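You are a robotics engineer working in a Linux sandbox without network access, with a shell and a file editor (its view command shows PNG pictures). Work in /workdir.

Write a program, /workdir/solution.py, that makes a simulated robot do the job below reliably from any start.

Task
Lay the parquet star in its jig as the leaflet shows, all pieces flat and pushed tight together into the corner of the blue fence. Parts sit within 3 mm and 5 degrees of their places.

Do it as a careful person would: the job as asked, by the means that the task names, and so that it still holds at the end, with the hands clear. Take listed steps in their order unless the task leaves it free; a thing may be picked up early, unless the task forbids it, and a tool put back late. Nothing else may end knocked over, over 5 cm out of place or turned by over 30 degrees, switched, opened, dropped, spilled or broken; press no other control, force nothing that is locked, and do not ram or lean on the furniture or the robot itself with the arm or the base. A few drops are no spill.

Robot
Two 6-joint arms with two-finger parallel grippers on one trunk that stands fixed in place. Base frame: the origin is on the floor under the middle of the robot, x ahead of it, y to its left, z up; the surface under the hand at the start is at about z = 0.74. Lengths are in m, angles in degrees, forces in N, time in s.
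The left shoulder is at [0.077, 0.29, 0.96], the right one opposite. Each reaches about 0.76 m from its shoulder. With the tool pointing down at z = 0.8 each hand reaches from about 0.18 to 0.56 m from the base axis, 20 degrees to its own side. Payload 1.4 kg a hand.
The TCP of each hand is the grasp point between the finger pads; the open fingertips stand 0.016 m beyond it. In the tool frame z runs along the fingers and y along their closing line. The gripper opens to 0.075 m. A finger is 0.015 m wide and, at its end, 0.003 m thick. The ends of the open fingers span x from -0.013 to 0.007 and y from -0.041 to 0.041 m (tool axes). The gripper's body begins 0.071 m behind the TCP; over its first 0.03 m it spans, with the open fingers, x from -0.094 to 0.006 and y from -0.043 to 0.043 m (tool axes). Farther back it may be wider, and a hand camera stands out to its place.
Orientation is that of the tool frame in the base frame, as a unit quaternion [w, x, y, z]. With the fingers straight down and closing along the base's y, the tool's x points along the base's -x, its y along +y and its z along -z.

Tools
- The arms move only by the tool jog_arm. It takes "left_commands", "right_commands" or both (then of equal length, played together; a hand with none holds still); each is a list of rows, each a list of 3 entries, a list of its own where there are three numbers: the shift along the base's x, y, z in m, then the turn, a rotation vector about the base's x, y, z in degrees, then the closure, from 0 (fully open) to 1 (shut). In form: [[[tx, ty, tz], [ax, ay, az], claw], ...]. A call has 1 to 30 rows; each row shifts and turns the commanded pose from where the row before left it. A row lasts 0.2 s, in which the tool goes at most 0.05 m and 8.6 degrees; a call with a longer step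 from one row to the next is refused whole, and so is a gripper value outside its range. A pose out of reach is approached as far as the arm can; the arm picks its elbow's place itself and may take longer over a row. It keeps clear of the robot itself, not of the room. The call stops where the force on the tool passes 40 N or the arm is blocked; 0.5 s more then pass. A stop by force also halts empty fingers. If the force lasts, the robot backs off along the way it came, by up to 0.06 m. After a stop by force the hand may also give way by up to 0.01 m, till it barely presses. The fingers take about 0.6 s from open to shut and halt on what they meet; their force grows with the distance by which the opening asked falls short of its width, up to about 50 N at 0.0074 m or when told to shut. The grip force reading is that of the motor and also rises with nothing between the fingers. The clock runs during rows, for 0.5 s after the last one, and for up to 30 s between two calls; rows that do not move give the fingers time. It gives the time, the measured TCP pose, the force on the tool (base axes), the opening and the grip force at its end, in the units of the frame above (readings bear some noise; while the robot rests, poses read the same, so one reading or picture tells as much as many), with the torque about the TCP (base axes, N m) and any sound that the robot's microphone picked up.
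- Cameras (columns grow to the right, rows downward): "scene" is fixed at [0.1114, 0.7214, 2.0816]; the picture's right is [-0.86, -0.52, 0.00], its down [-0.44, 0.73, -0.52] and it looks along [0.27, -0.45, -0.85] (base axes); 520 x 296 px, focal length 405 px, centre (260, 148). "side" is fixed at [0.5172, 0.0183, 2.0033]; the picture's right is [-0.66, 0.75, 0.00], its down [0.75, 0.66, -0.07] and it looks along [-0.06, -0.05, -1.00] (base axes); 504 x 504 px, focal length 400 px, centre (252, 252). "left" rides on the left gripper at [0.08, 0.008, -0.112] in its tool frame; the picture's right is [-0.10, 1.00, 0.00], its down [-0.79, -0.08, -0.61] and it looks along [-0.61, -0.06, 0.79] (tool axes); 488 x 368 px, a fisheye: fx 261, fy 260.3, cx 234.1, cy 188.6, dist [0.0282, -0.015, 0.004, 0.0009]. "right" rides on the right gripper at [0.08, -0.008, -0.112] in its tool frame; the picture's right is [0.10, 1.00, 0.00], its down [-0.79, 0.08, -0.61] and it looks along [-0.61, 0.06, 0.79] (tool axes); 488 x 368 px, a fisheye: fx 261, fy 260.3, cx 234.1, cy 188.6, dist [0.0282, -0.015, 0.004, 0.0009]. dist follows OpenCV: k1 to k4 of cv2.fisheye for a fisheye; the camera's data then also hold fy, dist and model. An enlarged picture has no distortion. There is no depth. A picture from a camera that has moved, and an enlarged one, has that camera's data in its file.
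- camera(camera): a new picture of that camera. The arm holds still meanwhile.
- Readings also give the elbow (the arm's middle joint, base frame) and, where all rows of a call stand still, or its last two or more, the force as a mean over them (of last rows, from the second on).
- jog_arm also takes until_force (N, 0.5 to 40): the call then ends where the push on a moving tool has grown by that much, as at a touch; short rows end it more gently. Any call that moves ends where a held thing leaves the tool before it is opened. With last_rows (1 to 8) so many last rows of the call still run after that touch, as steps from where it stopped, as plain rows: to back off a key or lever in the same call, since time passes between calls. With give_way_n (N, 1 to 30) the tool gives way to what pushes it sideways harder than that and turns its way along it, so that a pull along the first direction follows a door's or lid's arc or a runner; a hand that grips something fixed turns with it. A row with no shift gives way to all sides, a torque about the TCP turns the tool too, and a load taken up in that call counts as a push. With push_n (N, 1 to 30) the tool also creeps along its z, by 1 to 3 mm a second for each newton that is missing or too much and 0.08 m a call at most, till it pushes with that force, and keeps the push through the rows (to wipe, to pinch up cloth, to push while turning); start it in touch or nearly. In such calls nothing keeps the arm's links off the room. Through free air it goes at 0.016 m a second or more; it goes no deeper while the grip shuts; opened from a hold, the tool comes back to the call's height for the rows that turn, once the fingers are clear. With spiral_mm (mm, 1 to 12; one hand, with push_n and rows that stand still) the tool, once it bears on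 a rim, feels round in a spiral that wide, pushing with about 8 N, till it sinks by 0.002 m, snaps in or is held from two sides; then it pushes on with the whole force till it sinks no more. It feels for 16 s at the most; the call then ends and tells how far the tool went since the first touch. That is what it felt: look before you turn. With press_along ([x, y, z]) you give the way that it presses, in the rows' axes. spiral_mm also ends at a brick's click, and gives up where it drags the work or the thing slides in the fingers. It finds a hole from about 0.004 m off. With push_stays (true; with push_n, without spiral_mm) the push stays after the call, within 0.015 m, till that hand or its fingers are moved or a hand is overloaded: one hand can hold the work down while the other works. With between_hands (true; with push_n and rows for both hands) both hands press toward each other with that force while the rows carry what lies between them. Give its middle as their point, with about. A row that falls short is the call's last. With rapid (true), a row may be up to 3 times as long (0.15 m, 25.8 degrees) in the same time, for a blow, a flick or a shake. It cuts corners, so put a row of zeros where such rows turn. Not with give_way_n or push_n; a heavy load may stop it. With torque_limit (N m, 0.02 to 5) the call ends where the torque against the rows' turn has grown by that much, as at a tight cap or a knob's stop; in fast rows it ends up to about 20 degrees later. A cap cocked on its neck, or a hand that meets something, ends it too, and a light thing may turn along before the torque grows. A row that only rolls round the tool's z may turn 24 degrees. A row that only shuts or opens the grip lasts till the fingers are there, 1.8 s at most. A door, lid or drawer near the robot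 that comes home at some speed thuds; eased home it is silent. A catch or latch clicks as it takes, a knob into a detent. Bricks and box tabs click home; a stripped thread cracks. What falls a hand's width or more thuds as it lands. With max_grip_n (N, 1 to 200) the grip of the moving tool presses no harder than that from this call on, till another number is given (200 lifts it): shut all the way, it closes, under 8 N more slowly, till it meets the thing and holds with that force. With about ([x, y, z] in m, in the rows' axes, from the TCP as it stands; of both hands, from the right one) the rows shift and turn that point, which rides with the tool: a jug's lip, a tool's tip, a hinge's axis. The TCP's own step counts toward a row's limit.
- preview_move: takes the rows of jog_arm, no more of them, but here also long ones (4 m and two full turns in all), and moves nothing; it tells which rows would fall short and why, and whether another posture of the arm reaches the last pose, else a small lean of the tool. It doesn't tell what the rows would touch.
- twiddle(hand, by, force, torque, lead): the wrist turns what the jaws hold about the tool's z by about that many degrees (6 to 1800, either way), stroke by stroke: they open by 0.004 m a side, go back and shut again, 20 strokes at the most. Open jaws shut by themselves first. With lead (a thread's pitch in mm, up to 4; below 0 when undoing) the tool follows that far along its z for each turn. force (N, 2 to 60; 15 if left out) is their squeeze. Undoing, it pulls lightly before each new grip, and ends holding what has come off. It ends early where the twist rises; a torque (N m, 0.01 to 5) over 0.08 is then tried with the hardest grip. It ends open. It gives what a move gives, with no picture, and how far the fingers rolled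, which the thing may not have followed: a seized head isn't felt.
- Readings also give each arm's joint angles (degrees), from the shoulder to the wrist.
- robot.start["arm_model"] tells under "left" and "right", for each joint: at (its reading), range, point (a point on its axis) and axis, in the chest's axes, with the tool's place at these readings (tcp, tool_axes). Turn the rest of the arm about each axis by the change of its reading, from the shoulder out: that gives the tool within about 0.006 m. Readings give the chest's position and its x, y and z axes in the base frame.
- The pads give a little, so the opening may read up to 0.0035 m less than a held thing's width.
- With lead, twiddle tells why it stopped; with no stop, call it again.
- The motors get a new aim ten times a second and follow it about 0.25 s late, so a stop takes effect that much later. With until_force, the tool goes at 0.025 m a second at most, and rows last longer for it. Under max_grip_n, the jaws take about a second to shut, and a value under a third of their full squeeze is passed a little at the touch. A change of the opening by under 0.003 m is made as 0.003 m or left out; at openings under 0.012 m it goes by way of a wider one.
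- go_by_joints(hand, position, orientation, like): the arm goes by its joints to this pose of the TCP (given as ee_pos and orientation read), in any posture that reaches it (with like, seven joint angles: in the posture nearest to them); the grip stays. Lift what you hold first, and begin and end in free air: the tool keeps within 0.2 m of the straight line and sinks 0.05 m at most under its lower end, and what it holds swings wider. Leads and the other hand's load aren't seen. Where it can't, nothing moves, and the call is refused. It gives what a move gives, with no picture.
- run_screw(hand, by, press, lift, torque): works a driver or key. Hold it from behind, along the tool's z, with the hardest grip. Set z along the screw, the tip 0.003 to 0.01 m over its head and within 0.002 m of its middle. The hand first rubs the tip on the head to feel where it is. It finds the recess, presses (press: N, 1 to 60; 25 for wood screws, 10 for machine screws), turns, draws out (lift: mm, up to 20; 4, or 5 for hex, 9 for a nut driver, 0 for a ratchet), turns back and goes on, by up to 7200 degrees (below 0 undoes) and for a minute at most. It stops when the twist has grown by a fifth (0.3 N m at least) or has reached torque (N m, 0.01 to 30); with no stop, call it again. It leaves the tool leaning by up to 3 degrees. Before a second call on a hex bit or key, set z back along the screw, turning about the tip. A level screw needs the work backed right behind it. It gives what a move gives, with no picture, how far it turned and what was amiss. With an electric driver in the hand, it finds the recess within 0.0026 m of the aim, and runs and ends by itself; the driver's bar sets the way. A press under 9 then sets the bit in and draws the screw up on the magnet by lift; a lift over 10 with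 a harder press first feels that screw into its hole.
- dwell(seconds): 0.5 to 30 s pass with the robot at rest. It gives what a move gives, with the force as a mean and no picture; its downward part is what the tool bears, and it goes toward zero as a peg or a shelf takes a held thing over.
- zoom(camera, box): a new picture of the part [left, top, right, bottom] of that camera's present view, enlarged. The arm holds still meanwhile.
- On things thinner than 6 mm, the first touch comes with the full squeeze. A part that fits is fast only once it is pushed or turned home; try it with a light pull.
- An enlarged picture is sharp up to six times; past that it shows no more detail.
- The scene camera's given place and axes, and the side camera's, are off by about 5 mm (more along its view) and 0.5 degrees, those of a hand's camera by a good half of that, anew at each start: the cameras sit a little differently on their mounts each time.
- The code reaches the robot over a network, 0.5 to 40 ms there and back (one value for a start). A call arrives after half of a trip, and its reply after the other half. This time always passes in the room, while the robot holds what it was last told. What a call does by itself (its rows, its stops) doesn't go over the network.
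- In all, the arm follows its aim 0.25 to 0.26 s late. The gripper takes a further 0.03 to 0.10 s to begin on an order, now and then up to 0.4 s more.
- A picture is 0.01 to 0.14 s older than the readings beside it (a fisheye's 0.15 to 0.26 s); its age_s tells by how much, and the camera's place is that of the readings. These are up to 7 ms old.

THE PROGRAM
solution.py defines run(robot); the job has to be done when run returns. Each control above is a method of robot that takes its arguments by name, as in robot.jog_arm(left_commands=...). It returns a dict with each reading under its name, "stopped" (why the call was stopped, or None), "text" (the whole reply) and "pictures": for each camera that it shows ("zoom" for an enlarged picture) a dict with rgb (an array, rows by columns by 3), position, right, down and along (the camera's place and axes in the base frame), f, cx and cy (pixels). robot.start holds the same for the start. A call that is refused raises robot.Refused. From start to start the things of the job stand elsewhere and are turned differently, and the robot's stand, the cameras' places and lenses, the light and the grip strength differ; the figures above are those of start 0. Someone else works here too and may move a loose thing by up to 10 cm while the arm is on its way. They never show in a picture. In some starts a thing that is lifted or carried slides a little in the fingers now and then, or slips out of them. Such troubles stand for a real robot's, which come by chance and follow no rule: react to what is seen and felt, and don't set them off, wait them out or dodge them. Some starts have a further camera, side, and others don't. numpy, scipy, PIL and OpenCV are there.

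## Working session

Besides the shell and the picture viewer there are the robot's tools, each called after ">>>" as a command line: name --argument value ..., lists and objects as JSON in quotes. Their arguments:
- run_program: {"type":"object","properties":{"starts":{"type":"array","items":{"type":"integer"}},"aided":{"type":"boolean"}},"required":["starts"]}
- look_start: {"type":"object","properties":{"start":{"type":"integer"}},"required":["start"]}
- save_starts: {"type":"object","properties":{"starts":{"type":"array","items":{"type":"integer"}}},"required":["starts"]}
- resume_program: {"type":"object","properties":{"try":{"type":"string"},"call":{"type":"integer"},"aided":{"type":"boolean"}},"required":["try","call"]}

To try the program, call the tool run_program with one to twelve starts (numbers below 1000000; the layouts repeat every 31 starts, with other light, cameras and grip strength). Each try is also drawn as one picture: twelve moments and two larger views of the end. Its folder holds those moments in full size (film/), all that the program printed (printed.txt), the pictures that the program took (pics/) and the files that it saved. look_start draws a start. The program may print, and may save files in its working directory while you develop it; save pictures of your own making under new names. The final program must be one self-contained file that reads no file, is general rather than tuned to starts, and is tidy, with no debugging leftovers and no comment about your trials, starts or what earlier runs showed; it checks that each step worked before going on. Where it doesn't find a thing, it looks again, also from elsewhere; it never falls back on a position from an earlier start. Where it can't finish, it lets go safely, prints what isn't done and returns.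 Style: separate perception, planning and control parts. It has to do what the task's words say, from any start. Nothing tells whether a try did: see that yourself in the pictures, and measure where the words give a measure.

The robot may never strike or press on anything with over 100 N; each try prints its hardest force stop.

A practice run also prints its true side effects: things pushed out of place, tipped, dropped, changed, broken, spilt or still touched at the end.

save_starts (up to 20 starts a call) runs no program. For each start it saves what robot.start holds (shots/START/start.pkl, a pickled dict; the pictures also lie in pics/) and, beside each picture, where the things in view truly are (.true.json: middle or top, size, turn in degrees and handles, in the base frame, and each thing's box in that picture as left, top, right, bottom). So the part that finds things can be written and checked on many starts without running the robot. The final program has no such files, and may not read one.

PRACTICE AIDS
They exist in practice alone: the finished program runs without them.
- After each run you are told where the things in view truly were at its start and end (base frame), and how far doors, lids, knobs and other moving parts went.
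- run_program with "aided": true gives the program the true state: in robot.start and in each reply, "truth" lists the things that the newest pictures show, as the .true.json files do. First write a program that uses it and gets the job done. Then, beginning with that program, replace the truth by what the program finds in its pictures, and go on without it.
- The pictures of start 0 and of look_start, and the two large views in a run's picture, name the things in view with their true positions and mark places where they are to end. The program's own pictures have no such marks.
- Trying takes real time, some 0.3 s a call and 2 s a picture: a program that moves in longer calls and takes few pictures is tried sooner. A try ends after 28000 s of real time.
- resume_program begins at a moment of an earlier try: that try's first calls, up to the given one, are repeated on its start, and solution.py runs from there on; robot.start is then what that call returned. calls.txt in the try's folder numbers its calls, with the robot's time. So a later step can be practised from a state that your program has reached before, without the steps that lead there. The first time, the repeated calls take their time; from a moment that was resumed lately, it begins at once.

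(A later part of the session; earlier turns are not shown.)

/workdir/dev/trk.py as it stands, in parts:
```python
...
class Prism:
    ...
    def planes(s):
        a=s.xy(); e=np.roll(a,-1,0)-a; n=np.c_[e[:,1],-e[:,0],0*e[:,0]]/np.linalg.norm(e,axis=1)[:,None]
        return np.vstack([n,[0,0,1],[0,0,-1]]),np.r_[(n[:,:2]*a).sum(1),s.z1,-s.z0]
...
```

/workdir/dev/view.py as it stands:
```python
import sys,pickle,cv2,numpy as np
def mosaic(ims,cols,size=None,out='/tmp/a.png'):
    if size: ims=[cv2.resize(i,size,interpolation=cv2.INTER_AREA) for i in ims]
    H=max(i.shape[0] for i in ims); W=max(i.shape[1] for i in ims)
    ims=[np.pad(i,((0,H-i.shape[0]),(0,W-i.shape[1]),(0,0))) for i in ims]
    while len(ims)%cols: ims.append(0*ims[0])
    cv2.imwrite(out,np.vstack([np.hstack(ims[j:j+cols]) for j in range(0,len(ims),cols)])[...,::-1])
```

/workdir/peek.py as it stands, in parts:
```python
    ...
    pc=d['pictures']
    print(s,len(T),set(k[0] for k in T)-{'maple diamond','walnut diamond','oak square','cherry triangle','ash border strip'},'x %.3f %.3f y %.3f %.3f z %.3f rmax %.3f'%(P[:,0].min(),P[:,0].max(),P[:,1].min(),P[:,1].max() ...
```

View /tmp/a.png

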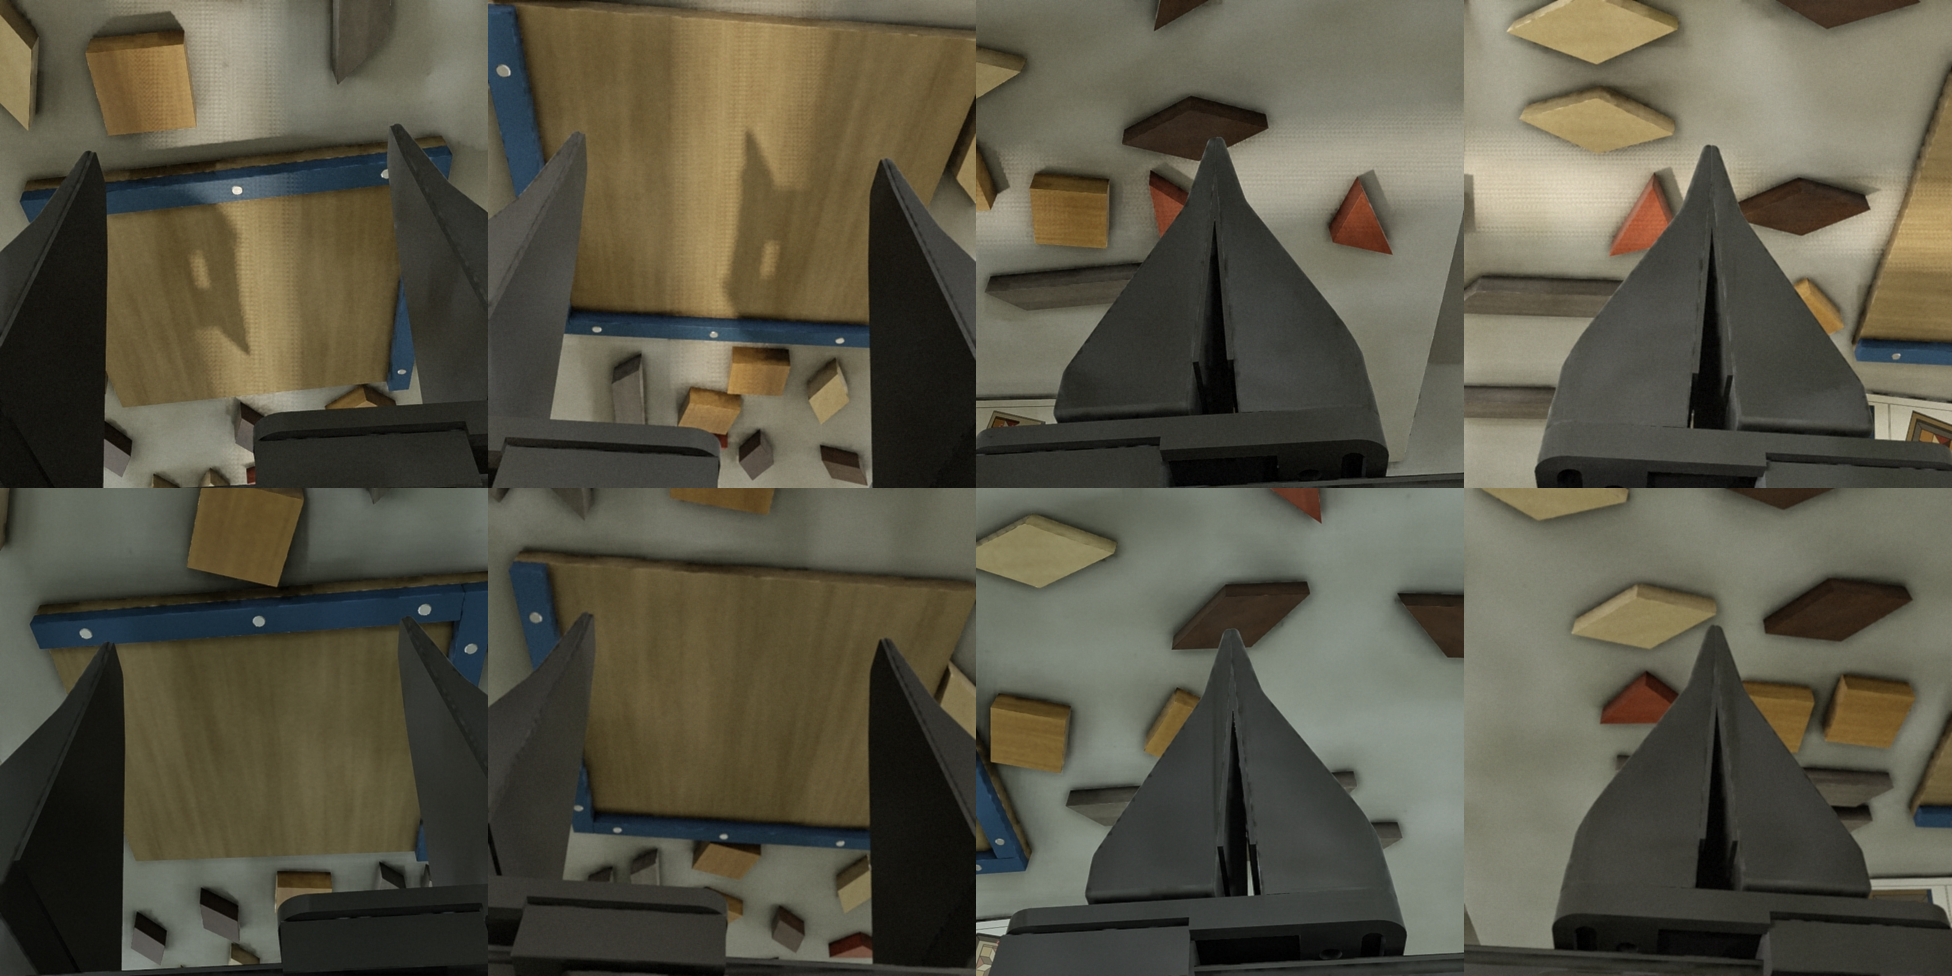

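```bash
mkdir -p /workdir/src; cd /workdir/src; cat > a_geometry.py <<'EOF'
"""Lays the parquet star in its jig.

The hand cameras find the jig and the twenty pieces and calibrate the arms on the way. Each piece
is then carried to just short of its place, in the leaflet's order, and pushed home with the
fingertips. Every step is looked at afterwards and repeated if it did not work.

Parts: geometry, the robot's shape, perception, planning, control, and the job itself.
"""
import itertools
import os
from dataclasses import dataclass

os.environ.setdefault("OPENBLAS_NUM_THREADS", "1")

import cv2
import numpy as np

cv2.setNumThreads(1)

# ======================================================================================
# Geometry: frames, polygons, the pieces and the pattern
# ======================================================================================

MM = 1e-3
DEG = np.pi / 180

TABLE = 0.74
BOARD = TABLE + 12 * MM
THICKNESS = 19 * MM
SIDE = 55 * MM
SLANT = SIDE / np.sqrt(2)
BORDER = 28 * MM
FIELD = 2 * SIDE + 2 * SLANT
PANEL = FIELD + 2 * BORDER
PLAY = 0.2 * MM
BOARD_REACH = 264 * MM
FENCE_WIDTH = 20 * MM
FENCE_HEIGHT = 10 * MM


def turn(axis, angle):
    """Rotation matrices about a coordinate axis, for one angle or an array of them."""
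    angle = np.asarray(angle, float)
    i, j = (axis + 1) % 3, (axis + 2) % 3
    out = np.zeros(angle.shape + (3, 3))
    out[..., axis, axis] = 1
    out[..., i, i] = out[..., j, j] = np.cos(angle)
    out[..., j, i] = np.sin(angle)
    out[..., i, j] = -out[..., j, i]
    return out


def frame(position=(0, 0, 0), rotation=np.eye(3)):
    position, rotation = np.asarray(position, float), np.asarray(rotation, float)
    out = np.zeros(np.broadcast_shapes(position.shape[:-1], rotation.shape[:-2]) + (4, 4))
    out[..., :3, :3], out[..., :3, 3], out[..., 3, 3] = rotation, position, 1
    return out


def inverse(frames):
    back = frames[..., :3, :3].swapaxes(-1, -2)
    return frame(-(back @ frames[..., :3, 3:])[..., 0], back)


def apply(frames, points):
    return points @ frames[..., :3, :3].swapaxes(-1, -2) + frames[..., None, :3, 3]


def nudge(twist):
    """The frame that is shifted by twist[:3] and turned by the rotation vector twist[3:]."""
    return frame(twist[:3], cv2.Rodrigues(np.array(twist[3:], float))[0])


def rotation_vector(rotation):
    spin = (rotation - rotation.T)[[2, 0, 1], [1, 2, 0]] / 2
    sine = np.linalg.norm(spin)
    return spin * np.arctan2(sine, (np.trace(rotation) - 1) / 2) / max(sine, 1e-12)


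def lying(pose, level):
    """The frame of something that lies at pose (x, y, yaw) on a surface at this level."""
    pose = np.asarray(pose, float)
    out = frame(rotation=turn(2, pose[..., 2]))
    out[..., :2, 3], out[..., 2, 3] = pose[..., :2], level
    return out


def flat_pose(frames):
    yaw = np.arctan2(frames[..., 1, 0], frames[..., 0, 0])
    return np.concatenate([frames[..., :2, 3], yaw[..., None]], -1)


def wrap(angle, period=2 * np.pi):
    return (angle + period / 2) % period - period / 2


def direction(angle):
    return np.stack([np.cos(angle), np.sin(angle)], -1)


def bearing(vector):
    return np.arctan2(vector[..., 1], vector[..., 0])


def length(vector):
    return np.sqrt((vector * vector).sum(-1))


def cross(a, b):
    return a[..., 0] * b[..., 1] - a[..., 1] * b[..., 0]


def rotated(points, angle):
    cos, sin = np.cos(angle), np.sin(angle)
    x, y = points[..., 0], points[..., 1]
    return np.stack([cos * x - sin * y, sin * x + cos * y], -1)


def placed(points, pose):
    """Plane points of a thing's own frame, seen from the frame in which it lies at pose."""
    pose = np.asarray(pose, float)
    return rotated(points, pose[..., None, 2]) + pose[..., None, :2]


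def compose(outer, inner):
    inner = np.asarray(inner, float)
    return np.concatenate([rotated(inner[..., :2], outer[2]) + outer[:2], inner[..., 2:] + outer[2]], -1)


def relative(outer, pose):
    pose = np.asarray(pose, float)
    return np.concatenate([rotated(pose[..., :2] - outer[:2], -outer[2]), pose[..., 2:] - outer[2]], -1)


def box(x0, x1, y0, y1):
    return np.array([(x0, y0), (x1, y0), (x1, y1), (x0, y1)], float)


def normals(polygon):
    """Outward normals of an anticlockwise polygon; side i runs from corner i to the next."""
    sides = np.roll(polygon, -1, -2) - polygon
    return sides[..., ::-1] * (1, -1) / length(sides)[..., None]


def outside(points, polygon):
    """How far points lie outside a convex polygon's farthest side line; negative inside."""
    across = normals(polygon)
    return (points @ across.T - (across * polygon).sum(1)).max(-1)


def gap(a, b):
    """The widest gap between convex polygons along one of their normals; negative on overlap."""
    def one_way(p, q):
        across = normals(p)
        return ((q @ across.swapaxes(-1, -2)).min(-2) - (across * p).sum(-1)).max(-1)
    return np.maximum(one_way(a, b), one_way(b, a))


def inset(polygon, by):
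    after = normals(polygon)
    before = np.roll(after, 1, 0)
    return polygon - by * (after + before) / (1 + (after * before).sum(1))[:, None]


def along(path, step):
    """Evenly spread points on a polyline, with their tangents and the lengths of their legs."""
    points, tangents, legs = [], [], []
    for start, end in zip(path, path[1:]):
        leg = length(end - start)
        count = max(1, round(leg / step))
        points += list(start + np.outer((np.arange(count) + 0.5) / count, end - start))
        tangents += [(end - start) / leg] * count
        legs += [leg] * count
    return np.array(points), np.array(tangents), np.array(legs)


def closed(polygon):
    return np.vstack([polygon, polygon[:1]])


def raised(points, z):
    return np.concatenate([points, np.broadcast_to(z, points.shape[:-1])[..., None]], -1)


def prism_planes(polygon, low, high):
    """Six planes (normal, -offset) that bound a prism over three or four corners."""
    across = normals(polygon)
    walls = np.c_[across, np.zeros(len(polygon)), -(across * polygon).sum(1)]
    return np.vstack([walls, walls[:4 - len(polygon)], (0, 0, 1, -high), (0, 0, -1, low)])


class Shape:
    """A rigid thing made of prisms. The last ones, all equally high, show its colour on top.

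    A colour is (brightness, red against green, yellow against blue) in logarithms, with the
    table as zero.
    """

    def __init__(self, name, prisms, colour, period, step=4 * MM):
        self.name, self.colour, self.period = name, np.array(colour, np.float32), period
        self.outline, _, self.height = prisms[-1]
        self.planes = np.array([prism_planes(*prism) for prism in prisms])
        self.radius = max(length(polygon).max() for polygon, _, _ in prisms)
        edges = [along(raised(closed(polygon), z), step) for polygon, *heights in prisms for z in heights]
        self.edge_points, self.edge_tangents, legs = map(np.concatenate, zip(*edges))
        self.edge_weights = (2 + legs / (60 * MM)) * step / legs
        tops = [polygon for polygon, _, high in prisms if high == self.height]
        rims = [along(closed(polygon), 2 * step) for polygon in tops]
        self.rim, tangents, _ = map(np.concatenate, zip(*rims))
        self.rim_bearings = bearing(tangents) + np.pi / 2
        self.core = np.vstack([along(closed(inset(polygon, 4 * MM)), 3 * step)[0] for polygon in tops])


def piece_shape(name, corners, colour, period, step=4 * MM):
    return Shape(name, [(inset(np.array(corners), PLAY), 0, THICKNESS)], colour, period, step)


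LONG, SHORT = SIDE * direction(np.pi / 8)
RHOMB = [(LONG, 0), (0, SHORT), (-LONG, 0), (0, -SHORT)]
MAPLE = piece_shape("maple diamond", RHOMB, (0.03, 0.24, 0.52), np.pi)
WALNUT = piece_shape("walnut diamond", RHOMB, (-1.0, 0.58, 0.54), np.pi)
SQUARE = piece_shape("oak square", box(-SIDE / 2, SIDE / 2, -SIDE / 2, SIDE / 2), (-0.34, 0.6, 1.13), np.pi / 2)
TRIANGLE = piece_shape("cherry triangle", [(-SLANT, -SLANT / 3), (SLANT, -SLANT / 3), (0, 2 * SLANT / 3)],
                       (-0.65, 1.43, 1.07), 2 * np.pi)
STRIP = piece_shape("ash strip", [(-PANEL / 2, -BORDER / 2), (PANEL / 2, -BORDER / 2), (FIELD / 2, BORDER / 2),
                                  (-FIELD / 2, BORDER / 2)], (-0.5, 0.14, 0.15), 2 * np.pi, 6 * MM)
PIECE_SHAPES = (MAPLE, WALNUT, SQUARE, TRIANGLE, STRIP)
PIECES_PER_SHAPE = 4

# The jig's frame has its origin in the fence's inner corner; the board lies toward -x and -y.
BOARD_OUTLINE = box(-BOARD_REACH, FENCE_WIDTH, -BOARD_REACH, FENCE_WIDTH)
FENCES = (box(0, FENCE_WIDTH, -BOARD_REACH, FENCE_WIDTH), box(-BOARD_REACH, 0, 0, FENCE_WIDTH))
JIG = Shape("jig", [(BOARD_OUTLINE, 0, BOARD - TABLE)]
            + [(fence, BOARD - TABLE, BOARD - TABLE + FENCE_HEIGHT) for fence in FENCES],
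            (-0.75, -1.0, -1.2), 2 * np.pi, 8 * MM)
EOF
cat > b_robot.py <<'EOF'
from a_geometry import *

# ======================================================================================
# The robot's shape: arm kinematics and the gripper
# ======================================================================================

HANDS = {"left": 1, "right": -1}
SHOULDER_OFFSET, UPPER_ARM, FOREARM, WRIST = 0.02, 0.264, 0.2523, 0.0739
ELBOW_STRAIGHT = 13.76 * DEG
WRIST_TO_TCP = np.array([0.044, 0, 0.1663])
JOINT_LOW = np.array([-120, -80, 27, -83, 8, -112]) * DEG
JOINT_HIGH = np.array([120, 110, 168, 83, 172, 112]) * DEG

MAX_OPENING = 75 * MM
TIP = 16 * MM
# A finger's sections from the tip back: z, x of its back, x of its camera side, thickness.
FINGER = np.array([(16, -5, 6, 2), (-10, -25, 6, 7), (-50, -62, 6, 28), (-70, -94, 6, 28)]) * MM
# Boxes (x0, x1, y0, y1, z0, z1) round the finger rail, the motor and the camera.
GRIPPER_BOXES = np.array([(-94, 8, -52, 52, -88, -53), (-76, -12, -32, 32, -170, -88),
                          (74, 102, -22, 22, -136, -108)]) * MM


def shoulder(hand):
    return np.array([0.06, 0.3 * HANDS[hand], 0.96])


def forward(hand, joints):
    """The tool frames for these joint angles."""
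    side = HANDS[hand]
    swing, lift, elbow, bend, sway, roll = np.moveaxis(joints, -1, 0)
    forearm, pitch = lift + elbow - ELBOW_STRAIGHT, lift + elbow + bend
    out = SHOULDER_OFFSET + UPPER_ARM * np.sin(lift) + FOREARM * np.sin(forearm) + WRIST * np.sin(pitch)
    up = UPPER_ARM * np.cos(lift) + FOREARM * np.cos(forearm) + WRIST * np.cos(pitch)
    wrist = shoulder(hand) + np.stack([out * np.cos(swing), -side * out * np.sin(swing), up], -1)
    rotation = turn(2, -side * swing) @ turn(1, pitch) @ turn(0, side * (np.pi / 2 - sway)) @ turn(2, -side * roll)
    return frame(wrist + rotation @ WRIST_TO_TCP, rotation)


def backward(hand, tools):
    """The joint angles for these tool frames, elbow up. Out of reach, the elbow is straight."""
    side = HANDS[hand]
    wrist = tools[..., :3, 3] - tools[..., :3, :3] @ WRIST_TO_TCP - shoulder(hand)
    azimuth = bearing(wrist)
    local = turn(2, -azimuth) @ tools[..., :3, :3]
    pitch = np.arctan2(local[..., 0, 2], local[..., 2, 2]) % (2 * np.pi)
    local = turn(1, -pitch) @ local
    sway = np.arctan2(-local[..., 1, 2], local[..., 2, 2])
    roll = np.arctan2(-local[..., 0, 1], local[..., 0, 0])
    out = length(wrist[..., :2]) - SHOULDER_OFFSET - WRIST * np.sin(pitch)
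    up = wrist[..., 2] - WRIST * np.cos(pitch)
    fold = np.arccos(np.clip((out**2 + up**2 - UPPER_ARM**2 - FOREARM**2) / (2 * UPPER_ARM * FOREARM), -1, 1))
    lift = np.arctan2(out, up) - np.arctan2(FOREARM * np.sin(fold), UPPER_ARM + FOREARM * np.cos(fold))
    elbow = fold + ELBOW_STRAIGHT
    return np.stack([-side * azimuth, lift, elbow, pitch - lift - elbow, np.pi / 2 - side * sway, -side * roll], -1)


def joint_room(hand, tools):
    """The angle left to the nearest joint limit at these tool frames; negative if out of reach."""
    joints = backward(hand, tools)
    return np.minimum(joints - JOINT_LOW, JOINT_HIGH - joints).min(-1)


def tool_frame(tip, heading, tilt=0.0, roll=0.0):
    """The tool with its fingertips at tip, pointing down but for a tilt toward heading."""
    rotation = turn(2, heading) @ turn(1, np.pi - np.asarray(tilt)) @ turn(2, roll)
    return frame(tip - TIP * rotation[..., 2], rotation)


def fingertips(tools):
    return tools[..., :3, 3] + TIP * tools[..., :3, 2]


def read_tool(reading, hand):
    w, *axis = reading[hand + "_orientation"]
    size = max(np.linalg.norm(axis), 1e-12)
    return nudge(np.r_[reading[hand + "_ee_pos"], np.array(axis) / size * 2 * np.arctan2(size, w)])


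def finger_corners(opening, side):
    """The corners of one finger's sections, as (section, corner, xyz) in the tool frame."""
    return np.array([[(x, side * (opening / 2 + y), z) for x, y in
                      ((back, 0), (front, 0), (front, thick), (back, FINGER[0, 3]))]
                     for z, back, front, thick in FINGER])


def gripper_planes(opening, margin=2 * MM):
    """Six planes round each part of the gripper that hides things from its camera."""
    parts = [prism_planes(box(-0.1, 0.012, -0.075, 0.075), -0.2, -0.062)]
    for side, (near, far) in itertools.product((1, -1), zip(FINGER[:2], FINGER[[1, 3]])):
        slope = (far - near) / (far[0] - near[0])
        back, outer = near[1] - slope[1] * near[0], near[3] - slope[3] * near[0]
        parts.append([(0, 0, 1, -near[0]), (0, 0, -1, far[0]), (1, 0, 0, -near[2]), (0, -side, 0, opening / 2),
                      (-1, 0, slope[1], back), (0, side, -slope[3], -outer - opening / 2)])
    return np.array(parts, float) - (0, 0, 0, margin)
EOF
cd /workdir; python - <<'EOF'
import pickle,sys
sys.path.insert(0,'src')
from b_robot import *
L=pickle.load(open('runs/012_start2/log.pkl','rb'))
print({k:v for k,v in L[3]['pic'].items() if k!='rgb'})
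for l in L[:8]:
    if l['cam'] in HANDS:
        h=l['cam'];T=read_tool(l['read'],h); q=backward(h,T); print((q/DEG).round(1),l['read'][h+'_joint angles'],abs(forward(h,q)-T).max())
        p=l['pic']; C=frame(p['position'],np.stack([p['right'],p['down'],p['along']],1)); print(((inverse(T)@C)[:3,3]*1e3).round(2))
EOF
```

```text
{'position': array([0.3124, 0.3232, 1.0802]), 'right': array([0.8693, 0.4939, 0.0143]), 'down': array([ 0.3378, -0.6152,  0.7123]), 'along': array([ 0.3606, -0.6144, -0.7017]), 'f': 261.0, 'cx': 234.1, 'cy': 188.6, 'fy': 260.3, 'dist': array([ 0.0282, -0.015 ,  0.004 ,  0.0009]), 'model': 'fisheye', 'age_s': 0.197}
[-13.3  -0.2 104.8  75.6  90.2 -13. ] [-13.3, -0.2, 0.0, 104.7, 75.6, 90.2, -13.0] 3.7296554733501353e-16
[  79.      7.5  -111.57]
[-12.9  -0.3 104.9  75.1  90.2 -12.7] [-12.9, -0.2, 0.0, 104.9, 75.1, 90.2, -12.6] 2.220446049250313e-16
[  80.05   -8.06 -110.53]
[ 13.6   8.8  94.   71.2  85.  -40.9] [13.6, 8.9, 0.0, 93.9, 71.3, 84.9, -40.9] 1.942890293094024e-16
[  79.33    8.42 -111.16]
[ 13.7   8.5  94.4  70.8  84.9 -40.7] [13.7, 8.6, 0.0, 94.3, 70.9, 84.9, -40.7] 4.163336342344337e-16
[  80.4    -7.9  -110.73]
[ 12.   36.3  62.7  79.8  85.  -77.7] [12.0, 36.3, 0.0, 62.7, 79.8, 85.0, -77.7] 2.927345865710862e-16
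[  79.52    8.78 -111.13]
[ 11.9  35.6  63.8  79.2  85.  -77.7] [11.9, 35.7, 0.0, 63.6, 79.4, 85.0, -77.7] 7.051650929845721e-16
[  80.24   -7.81 -110.97]
[ 12.   36.3  62.7  79.8  85.  -77.7] [12.0, 36.3, 0.0, 62.7, 79.8, 85.0, -77.7] 2.927345865710862e-16
[  79.52    8.78 -111.13]
```

```bash
cd /workdir/src; cat > c_vision.py <<'EOF'
from b_robot import *

# ======================================================================================
# Perception: pictures, finding shapes in them, fitting their edges
# ======================================================================================

FAINT_EDGE = 0.08
COLOUR_SPREAD = np.array([0.5, 0.2, 0.24], np.float32)
PLAN_PIXEL = 2 * MM


def hidden(points, eye, planes):
    """Which points lie behind one of the convex solids given by planes (solid, plane, 4)."""
    if not len(planes):
        return np.zeros(len(points), bool)
    at_point = planes[..., :3] @ points.T + planes[..., 3:] + 0.3 * MM
    change = (planes[..., :3] @ eye + planes[..., 3] + 0.3 * MM)[..., None] - at_point
    crossing = -at_point / np.where(change == 0, 1e-12, change)
    enters = np.where(change < 0, crossing, 0).max(1)
    leaves = np.where(change < 0, 1, crossing).min(1)
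    return (np.maximum(enters, 0) < np.minimum(leaves, 1)).any(0)


def likeness(colours, shape):
    """How much colours look like a shape's wood or paint, from 0 to 1."""
    return 1 / (1 + (((colours - shape.colour) / COLOUR_SPREAD) ** 2).sum(-1) ** 2 / 4)


class View:
    """A picture with its lens. `camera` is where it was taken from, as far as that is known."""

    def __init__(self, picture):
        left, _, right = np.linalg.svd(np.stack([picture["right"], picture["down"], picture["along"]], 1))
        self.reported = self.camera = frame(picture["position"], left @ right)
        self.focal = np.array([picture["f"], picture.get("fy", picture["f"])])
        self.centre = np.array([picture["cx"], picture["cy"]]) - 0.5
        self.fisheye = picture["dist"] if picture.get("model") == "fisheye" else None
        self.size = np.array(picture["rgb"].shape[1::-1])
        red, green, blue = cv2.split(np.log(picture["rgb"].astype(np.float32) + 12))
        colours = np.dstack([(red + green + blue) / 3, 2.5 * (red - green), red + green - 2 * blue])
        self.colours = cv2.GaussianBlur(colours, (0, 0), 0.7)
        self.blockers = np.zeros((0, 6, 4))

    def pixels(self, local):
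        """Pixel positions of points given in the camera's frame."""
        if self.fisheye is None:
            return local[..., :2] / np.maximum(local[..., 2:], 1e-4) * self.focal + self.centre
        off_axis = length(local[..., :2]) + 1e-12
        angle = np.arctan2(off_axis, local[..., 2])
        radius = angle * np.polyval([*self.fisheye[::-1], 1], np.minimum(angle, 1.5) ** 2)
        return local[..., :2] * (radius / off_axis)[..., None] * self.focal + self.centre

    def local(self, points):
        return apply(inverse(self.camera), points)

    def sample(self, pixels):
        grid = pixels.astype(np.float32).reshape(len(pixels), -1, 2)
        values = cv2.remap(self.colours, grid, None, cv2.INTER_LINEAR, borderMode=cv2.BORDER_REPLICATE)
        return values.reshape(pixels.shape)[..., 0] if False else values.reshape(pixels.shape[:-1] + (3,))

    def shows(self, local, solids=()):
        """Which points of the camera's frame are in the picture and not behind a solid."""
        pixels = self.pixels(local)
        seen = ((pixels > 4) & (pixels < self.size - 5)).all(-1) & (local[:, 2] > 0.45 * length(local))
        seen[seen] = ~hidden(local[seen], np.zeros(3), np.concatenate([self.blockers, *solids]))
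        return seen

    def nearest_edges(self, pixels, across, reach):
        """For each pixel the offset of the likeliest edge along `across`, and that edge's strength."""
        offsets = np.arange(-reach - 1.5, reach + 1.6, 0.5)
        sideways = across[:, None, None, ::-1] * (1, -1) * np.array([-1.5, 0, 1.5])[:, None]
        profile = self.sample(pixels[:, None, None] + offsets[:, None, None] * across[:, None, None] + sideways).mean(2)
        step, offsets = length(profile[:, 4:] - profile[:, :-4]), offsets[3:-3]
        before, here, after = step[:, :-2], step[:, 1:-1], step[:, 2:]
        merit = ((here >= before) & (here > after)) * np.sqrt(here) * np.exp(-(offsets / reach) ** 2)
        best = np.arange(len(step)), merit.argmax(1)
        shift = (before - after)[best] / np.minimum((before - 2 * here + after)[best], -1e-6) / 4
        return offsets[best[1]] + np.clip(shift, -0.5, 0.5), here[best] * (merit[best] > 0)


class PlanView:
    """A rectangle of a view as seen from above at one height, in which flat tops are searched."""

    def __init__(self, view, low, high, height):
        self.origin = np.asarray(low, float)
        axes = [np.arange(a, b, PLAN_PIXEL) for a, b in zip(low, high)]
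        self.grid = np.stack(np.meshgrid(*axes, indexing="ij"), -1)
        local = view.local(raised(self.grid, height))
        coarse = local[1::3, 1::3]
        seen = view.shows(coarse.reshape(-1, 3)).reshape(coarse.shape[:2])
        self.seen = cv2.resize(seen.astype(np.float32), local.shape[1::-1]) > 0.8
        self.colours = cv2.GaussianBlur(view.sample(view.pixels(local)), (0, 0), 0.6)
        down, right = np.gradient(self.colours, axis=(0, 1))
        xx, xy, yy = (down * down).sum(2), (down * right).sum(2), (right * right).sum(2)
        grain = np.dstack([xx - yy, 2 * xy]) * (self.seen / (xx + yy + FAINT_EDGE**2))[..., None]
        self.grain = cv2.GaussianBlur(grain, (0, 0), 0.8).reshape(-1, 2)

    def best_poses(self, shape, allowed, yaws, count=1):
        """The poses, with the origin on an allowed pixel, at which a shape's top fits best."""
        width = self.seen.shape[1]
        colour = np.where(self.seen, likeness(self.colours, shape), 0.45).ravel()
        places = np.flatnonzero(allowed)[:, None]
        scores = []
        for yaw in yaws:
            rim, core = (np.rint(rotated(points, yaw) / PLAN_PIXEL).astype(int) @ (width, 1)
                         for points in (shape.rim, shape.core))
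            wanted = direction(2 * (shape.rim_bearings + yaw)).astype(np.float32).ravel() / len(rim)
            edges = self.grain.take(places + rim, 0, mode="clip").reshape(len(places), -1) @ wanted
            scores.append(edges + 0.6 * colour.take(places + core, mode="clip").mean(1))
        scores = np.array(scores)
        poses = np.c_[self.grid.reshape(-1, 2)[places[:, 0]], np.asarray(yaws)[scores.argmax(0)]]
        scores, found = scores.max(0), []
        while len(found) < count and scores.max() > 0.55:
            found.append(poses[scores.argmax()])
            scores[length(poses[:, :2] - found[-1][:2]) < 12 * MM] = 0
        return found

    def likely_places(self, shape, free, most=1500):
        """The free pixels whose surroundings look most like the middle of such a piece."""
        colour = likeness(self.colours, shape) * (self.seen & free)
        inner = cv2.GaussianBlur(colour, (0, 0), 3)
        merit = (inner > 0.55) * (inner - 0.6 * cv2.blur(colour, (27, 27)))
        return merit > max(0.1, np.partition(merit.ravel(), -most)[-most])


@dataclass
class Edges:
    """Points on the edges of several bodies, each in the frame of the body that owns it."""
    points: np.ndarray
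    tangents: np.ndarray
    weights: np.ndarray
    owners: np.ndarray

    @classmethod
    def visible(cls, view, shapes, frames, solids=()):
        """The edges that a view shows of shapes at these frames of the camera."""
        solids = [*solids, *(shape.planes @ inverse(at) for shape, at in zip(shapes, frames))]
        parts = [(s.edge_points, s.edge_tangents, s.edge_weights, np.full(len(s.edge_points), i))
                 for i, s in enumerate(shapes)]
        edges = cls(*map(np.concatenate, zip(*parts)))
        return edges.select(view.shows(edges.moved(frames)[0], solids))

    def select(self, which):
        return Edges(self.points[which], self.tangents[which], self.weights[which], self.owners[which])

    def moved(self, frames):
        frames = np.asarray(frames)[self.owners]
        rotation = frames[:, :3, :3]
        return (np.einsum("nij,nj->ni", rotation, self.points) + frames[:, :3, 3],
                np.einsum("nij,nj->ni", rotation, self.tangents))

    def drawn(self, view, frames):
        """The points in the camera's frame, their pixels, and the edges' normals in the picture."""
        local, tangents = self.moved(frames)
        pixels = view.pixels(local)
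        run = view.pixels(local + 1e-4 * tangents) - pixels
        return local, pixels, run[:, ::-1] * (1, -1) / (length(run)[:, None] + 1e-12)

    def support(self, view, frames):
        """For each point, how clearly the picture has an edge right there, from 0 to 1."""
        local, pixels, across = self.drawn(view, frames)
        offset, strength = view.nearest_edges(pixels, across, 2)
        slack = 0.9 + 0.4 * MM * view.focal[0] / length(local)
        return strength**2 / (strength**2 + FAINT_EDGE**2) / (1 + (offset / slack) ** 4)


def fit_edges(view, edges, model, mean, covariance, reaches, start=None, guide=None):
    """Updates a Gaussian estimate of parameters so that modelled edges meet those of the picture.

    model(parameters) gives the bodies' frames in the camera's frame. Each round looks for edges
    within its reach in pixels. With `guide`, the edges are drawn to these frames instead.
    """
    state = (mean if start is None else start).copy()
    prior = np.linalg.inv(covariance)
    for reach in reaches:
        frames = model(state)
        local, pixels, across = edges.drawn(view, frames)
        if guide is None:
            offset, strength = view.nearest_edges(pixels, across, reach)
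        else:
            offset, strength = ((edges.drawn(view, guide)[1] - pixels) * across).sum(1), 1.0
        slope = np.stack([((view.pixels(local + 1e-6 * e) - pixels) * across).sum(1) for e in np.eye(3)], 1) / 1e-6
        moves = (np.array([model(state + 1e-6 * e) for e in np.eye(len(state))]) - frames) @ inverse(frames) / 1e-6
        twists = moves[:, :, [0, 1, 2, 2, 0, 1], [3, 3, 3, 1, 2, 0]].transpose(1, 2, 0)
        jacobian = np.einsum("ni,nik->nk", np.c_[slope, np.cross(local, slope)], twists[edges.owners])
        noise = np.hypot(0.4, 0.2 * MM * view.focal[0] / length(local)) * max(1, reach / 4)
        trust = edges.weights * strength**2 / (strength**2 + FAINT_EDGE**2) / noise**2
        step = np.zeros(len(state))
        for width in (6, 3, 2, 1.5, 1.5):
            weights = trust / (1 + ((offset - jacobian @ step) / (width * noise)) ** 2) ** 2
            information = prior + jacobian.T @ (jacobian * weights[:, None])
            step = np.linalg.solve(information, jacobian.T @ (weights * offset) + prior @ (mean - state))
        state += step
    return state, np.linalg.inv(information)


def refine_pose(view, shape, pose, level, solids):
    """Fits a lying shape to the picture's edges near pose."""
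    def model(state):
        return (inverse(view.camera) @ lying(state, level))[None]

    edges = Edges.visible(view, [shape], model(pose), solids)
    if len(edges.points) < 12:
        return pose
    return fit_edges(view, edges, model, pose, np.diag([5 * MM, 5 * MM, 6 * DEG]) ** 2, (4, 3))[0]


def appraise(view, shape, local, solids):
    """The share of a shape's top that is in view, and how well the picture bears it out there."""
    core = apply(local, raised(shape.core, shape.height))
    seen = view.shows(core, solids)
    edges = Edges.visible(view, [shape], [local], solids)
    if seen.sum() < 3 or len(edges.points) < 10:
        return 0.0, 0.0
    support = edges.support(view, [local])
    outline = np.average(support, weights=edges.weights)
    return seen.mean(), outline * np.sqrt(likeness(view.sample(view.pixels(core[seen])), shape).mean())
EOF
sed -i 's/return values.reshape(pixels.shape)\[..., 0\] if False else values/return values/' c_vision.py
cat > /workdir/dev/t12.py <<'EOF'
import sys; sys.path[:0]=['/workdir/src','/workdir/dev']
from c_vision import *
from view import mosaic
import pickle,json,time
np.set_printoptions(suppress=True,linewidth=160,precision=2)
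def balance(v):
    G=np.stack(np.meshgrid(np.arange(.25,.7,.01),np.arange(-.6,.6,.01),[.74]),-1).reshape(-1,3); L=v.local(G[abs(G[:,1])>.2]); L=L[v.shows(L)]
    c=v.sample(v.pixels(L)); c=c[c[:,0]>np.median(c[:,0])-.15]; v.colours-=np.median(c,0)
def draw(v,im,shape,pose,level,col,k=1):
    P=v.pixels(v.local(apply(lying(pose,level),raised(along(closed(shape.outline),.004)[0],shape.height))))
    cv2.polylines(im,[np.int32((P*k+(k-1)/2)*16)],True,col,1,cv2.LINE_AA,4)
if __name__=='__main__':
  ims=[];J=[]
  for i in range(31):
    s=pickle.load(open('/workdir/shots/%d/start.pkl'%i,'rb')); v=View(s['pictures']['side']); balance(v)
    t=time.time()
    pv=PlanView(v,(.2,-.4),(.9,.4),.762); ok=(abs(pv.grid[...,0]-.61)<.14)&(abs(pv.grid[...,1]-.11)<.16); ok[::2]=False; ok[:,::2]=False
    f=pv.best_poses(JIG,ok,np.arange(-6,7,2)*DEG)
    if f:
        p=refine_pose(v,JIG,f[0],TABLE,[]); L=inverse(v.camera)@lying(p,TABLE); c=v.sample(v.pixels(apply(L,raised(JIG.core,JIG.height))))
        print(i,(p*[1e3,1e3,1/DEG]).round(1),np.round(appraise(v,JIG,L,[]),2),np.median(c,0),round(time.time()-t,2))
    else: print(i,None)
EOF
python /workdir/dev/t12.py
```

```text
0 [588.7  79.9   0.1] [1.  0.3] [-0.74 -0.61 -0.75] 0.08
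1 [592.2 169.5   0.6] [1.  0.3] [-0.81 -0.64 -0.81] 0.06
2 [599.3 115.   -0.1] [1.   0.35] [-0.81 -0.7  -0.83] 0.06
3 [640.8  73.4  -0.2] [1.   0.36] [-0.81 -0.68 -0.83] 0.06
4 [540.7 169.9  -0.3] [1.   0.43] [-0.84 -0.76 -0.93] 0.06
5 [687.2  77.4   0. ] [1.   0.43] [-0.83 -0.74 -0.87] 0.06
6 [640.7 114.4  -0.1] [1.   0.33] [-0.73 -0.66 -0.8 ] 0.06
7 [594.8 122.3   0.1] [1.   0.38] [-0.82 -0.66 -0.86] 0.07
8 [586.5 -27.8   0.1] [1.   0.22] [-0.86 -0.5  -0.69] 0.06
9 [541.3  19.5   0. ] [1.   0.26] [-0.52 -0.64 -0.77] 0.06
10 [639.4 121.6   0.1] [1.   0.39] [-0.81 -0.68 -0.88] 0.07
11 [590.9  69.6   0.1] [1.   0.22] [-0.76 -0.61 -0.78] 0.06
12 [598.7 182.1  -0.2] [1.   0.42] [-0.79 -0.7  -0.88] 0.06
13 [597.3 174.5   0.2] [1.   0.59] [-0.81 -0.8  -0.97] 0.07
14 [540.3 176.9  -0.3] [1.   0.39] [-0.84 -0.71 -0.82] 0.06
15 [639.3 121.9  -0.3] [1.   0.53] [-0.85 -0.75 -0.93] 0.06
16 [587.9 177.8   0.2] [1.   0.32] [-1.   -0.45 -0.65] 0.06
17 [584.4 171.3  -0.3] [1.   0.35] [-0.77 -0.68 -0.87] 0.06
18 [591.  126.    0.3] [1.   0.45] [-0.86 -0.67 -0.85] 0.06
19 [638.1 219.6   0.1] [1.   0.32] [-0.7  -0.66 -0.81] 0.06
20 [597.8 226.   -0.2] [1.   0.53] [-0.86 -0.8  -0.98] 0.06
21 [591.2 177.7   0.1] [1.   0.26] [-0.65 -0.4  -0.58] 0.06
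22 [535.8  23.8   0.1] [1.   0.35] [-0.8  -0.69 -0.79] 0.06
23 [584.  175.5   0. ] [1.   0.43] [-0.84 -0.68 -0.81] 0.06
24 [642.  190.9   0.3] [1.   0.39] [-0.69 -0.86 -1.01] 0.06
25 [592.7  74.8   0.4] [1.   0.41] [-0.81 -0.74 -0.9 ] 0.06
26 [640.5 121.5  -0.3] [1.   0.49] [-0.79 -0.73 -0.92] 0.07
27 [638.   17.3  -0.1] [1.   0.44] [-0.79 -0.76 -0.91] 0.06
28 [590.9 121.3   0.2] [1.   0.51] [-0.8  -0.77 -0.92] 0.06
29 [588.9 170.1   0.1] [1.   0.36] [-0.84 -0.71 -0.87] 0.06
30 [589.2 124.5   0.4] [1.   0.23] [-0.94 -0.54 -0.73] 0.06
```

```bash
cat > /workdir/dev/t13.py <<'EOF'
from t12 import *
np.set_printoptions(suppress=True,linewidth=200,precision=2)
OUT={}; ims=[]
for i in range(31):
    s=pickle.load(open('/workdir/shots/%d/start.pkl'%i,'rb'))
    tr={}
    for c in('side','scene','left','right'):
        for t in json.load(open('/workdir/shots/%d/pics/000_%s.true.json'%(i,c)))['things']: tr[tuple(t['centre'])]=t
    P=[]
    for t in tr.values():
        sh=[q for q in PIECE_SHAPES if q.name.split()[0]==t['name'].split()[0]][0]; p=np.r_[t['centre'][:2],t['yaw']*DEG]
        if sh is TRIANGLE: p=compose(p,[0,-SLANT/6,0])
        P.append((sh,p))
    n0=len(P); jig=None
    for cam in('side','scene'):
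        v=View(s['pictures'][cam]); balance(v)
        W=np.array([lying(p,TABLE) for _,p in P[:n0]]); C0=v.camera
        model=lambda x:inverse(C0@nudge(x))@W
        E=Edges.visible(v,[q for q,_ in P[:n0]],model(np.zeros(6)))
        best=max(((E.support(v,model(np.r_[0,0,0,a,b,0])).sum(),a,b) for a in np.arange(-.025,.026,.003) for b in np.arange(-.025,.026,.003)))
        x,_=fit_edges(v,E,model,np.zeros(6),np.diag([.01]*3+[.015]*3)**2,(3,2,2),start=np.r_[0,0,0,best[1],best[2],0]); v.camera=C0@nudge(x)
        if jig is None:
            pv=PlanView(v,(.2,-.4),(.9,.4),.762); ok=(abs(pv.grid[...,0]-.61)<.14)&(abs(pv.grid[...,1]-.11)<.16); ok[::2]=False; ok[:,::2]=False
            jig=refine_pose(v,JIG,pv.best_poses(JIG,ok,[0])[0],TABLE,[])
        pv=PlanView(v,(.12,-.8),(1.0,.8),.759)
        for sh in(SQUARE,TRIANGLE,STRIP,MAPLE,WALNUT):
          while sum(q is sh for q,_ in P)<4:
            free=(outside(pv.grid,placed(BOARD_OUTLINE,jig))>.01)&(abs(pv.grid[...,1])<.68)&(pv.grid[...,0]<.86)&(pv.grid[...,0]>.17)
            for q,p in P: free&=outside(pv.grid,placed(q.outline,p))>.004
            pl=pv.likely_places(sh,free,4000)
            if not pl.any(): break
            c=[]
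            for p in pv.best_poses(sh,pl,np.arange(0,sh.period,(3 if sh is STRIP else 6)*DEG),5):
                p=refine_pose(v,sh,p,TABLE,[])
                if min(gap(placed(sh.outline,p),placed(q.outline,r)) for q,r in P)>-.002: c.append((appraise(v,sh,inverse(v.camera)@lying(p,TABLE),[])[1],tuple(p)))
            if not c or max(c)[0]<.5: break
            P.append((sh,np.array(max(c)[1])))
        if cam=='side': sv=v
    OUT[i]=(jig,[(q.name,p) for q,p in P])
    rad=lambda p:min(length(p[:2]-shoulder(h)[:2]) for h in HANDS)
    print(i,len(P),(jig*[1e3,1e3,1/DEG]).round(0),'; '.join('%s %.2f,%.2f,%d r%.2f'%(q.name[:3],*p[:2],p[2]/DEG,rad(p)) for q,p in P if rad(p)>.6))
    pv=PlanView(sv,(.15,-.7),(1.05,.7),.759); im=cv2.remap(s['pictures']['side']['rgb'],sv.pixels(sv.local(raised(pv.grid,.759))).astype(np.float32),None,cv2.INTER_CUBIC)
    for q,p in P: cv2.polylines(im,[np.int32((placed(q.outline,p)-pv.origin)[:,::-1]/PLAN_PIXEL*16)],True,(0,255,0),1,cv2.LINE_AA,4)
    ims.append(im[::-1,::-1])
pickle.dump(OUT,open('/workdir/dev/layouts.pkl','wb')); pickle.dump(ims,open('/tmp/ims.pkl','wb'))
mosaic(ims[:16],4,size=(490,315))
EOF
cd /workdir/dev; time python t13.py
```

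```text
0 17 [591.  72.   0.] ash 0.63,-0.06,270 r0.62
1 20 [591. 171.   0.] map 0.72,-0.29,-51 r0.67; che 0.69,0.38,75 r0.63; ash 0.63,-0.09,271 r0.61
2 19 [592. 122.  -0.] che 0.77,0.31,-56 r0.71; che 0.69,-0.41,-39 r0.64; ash 0.63,-0.06,146 r0.62
3 19 [641.  71.  -0.] 
4 18 [542. 172.  -0.] oak 0.69,-0.27,6 r0.63
5 20 [692.  71.  -0.] ash 0.66,0.24,-89 r0.60; ash 0.67,-0.35,-90 r0.61; che 0.65,0.45,45 r0.61; ash 0.75,0.29,273 r0.69; ash 0.72,-0.42,88 r0.67
6 20 [640. 121.   0.] oak 0.75,-0.29,157 r0.69; ash 0.67,-0.30,270 r0.61; ash 0.59,-0.61,0 r0.62
7 18 [591. 121.   0.] oak 0.71,0.27,-109 r0.66
8 18 [590. -29.   0.] oak 0.67,-0.53,-178 r0.65; che 0.70,-0.37,167 r0.64
9 17 [541.  22.   0.] 
10 19 [642. 121.   0.] oak 0.79,0.34,91 r0.73
11 16 [591.  71.   0.] 
12 20 [591. 171.  -0.] oak 0.70,0.36,39 r0.65; che 0.61,0.54,-54 r0.60
13 18 [592. 171.  -0.] oak 0.72,-0.28,117 r0.66
14 20 [542. 171.  -0.] oak 0.62,0.55,88 r0.61
15 20 [644. 121.  -0.] che 0.67,0.50,-13 r0.64; oak 0.74,-0.39,81 r0.68; ash 0.73,-0.61,0 r0.74; ash 0.67,-0.33,89 r0.61
16 20 [591. 171.   0.] wal 0.60,0.57,57 r0.60; che 0.75,-0.23,-60 r0.69
17 19 [592. 172.  -0.] ash 0.77,0.35,3 r0.71
18 18 [589. 121.   0.] 
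19 18 [642. 221.  -0.] che 0.78,0.44,-83 r0.74
20 20 [591. 222.   0.] che 0.75,0.48,-168 r0.72; oak 0.76,-0.15,13 r0.71
21 18 [592. 171.  -0.] oak 0.75,-0.25,26 r0.69
22 18 [541.  21.   0.] che 0.78,0.16,-84 r0.73; che 0.66,-0.47,-91 r0.62
23 20 [589. 170.   0.] che 0.71,0.36,171 r0.65; che 0.76,-0.21,-158 r0.71; che 0.66,-0.35,0 r0.61
24 19 [640. 172.   0.] oak 0.79,0.39,-159 r0.73; che 0.61,0.55,-153 r0.60; ash 0.67,0.35,274 r0.62
25 18 [591.  70.  -0.] wal 0.77,0.27,66 r0.71; oak 0.71,-0.35,170 r0.65; che 0.65,0.44,-137 r0.60
26 19 [641. 122.  -0.] 
27 18 [641.  22.  -0.] wal 0.79,0.23,144 r0.74; oak 0.69,-0.18,174 r0.64; che 0.62,-0.61,254 r0.64
28 18 [591. 122.   0.] oak 0.70,0.28,-163 r0.64; ash 0.63,-0.01,269 r0.63
29 20 [590. 171.  -0.] oak 0.77,0.36,35 r0.71; oak 0.76,-0.24,57 r0.70; ash 0.63,-0.11,273 r0.60
30 20 [590. 121.   0.] oak 0.70,0.30,129 r0.64; che 0.74,-0.28,-33 r0.68
real	3m17.534s
user	3m8.486s
sys	0m5.248s
```

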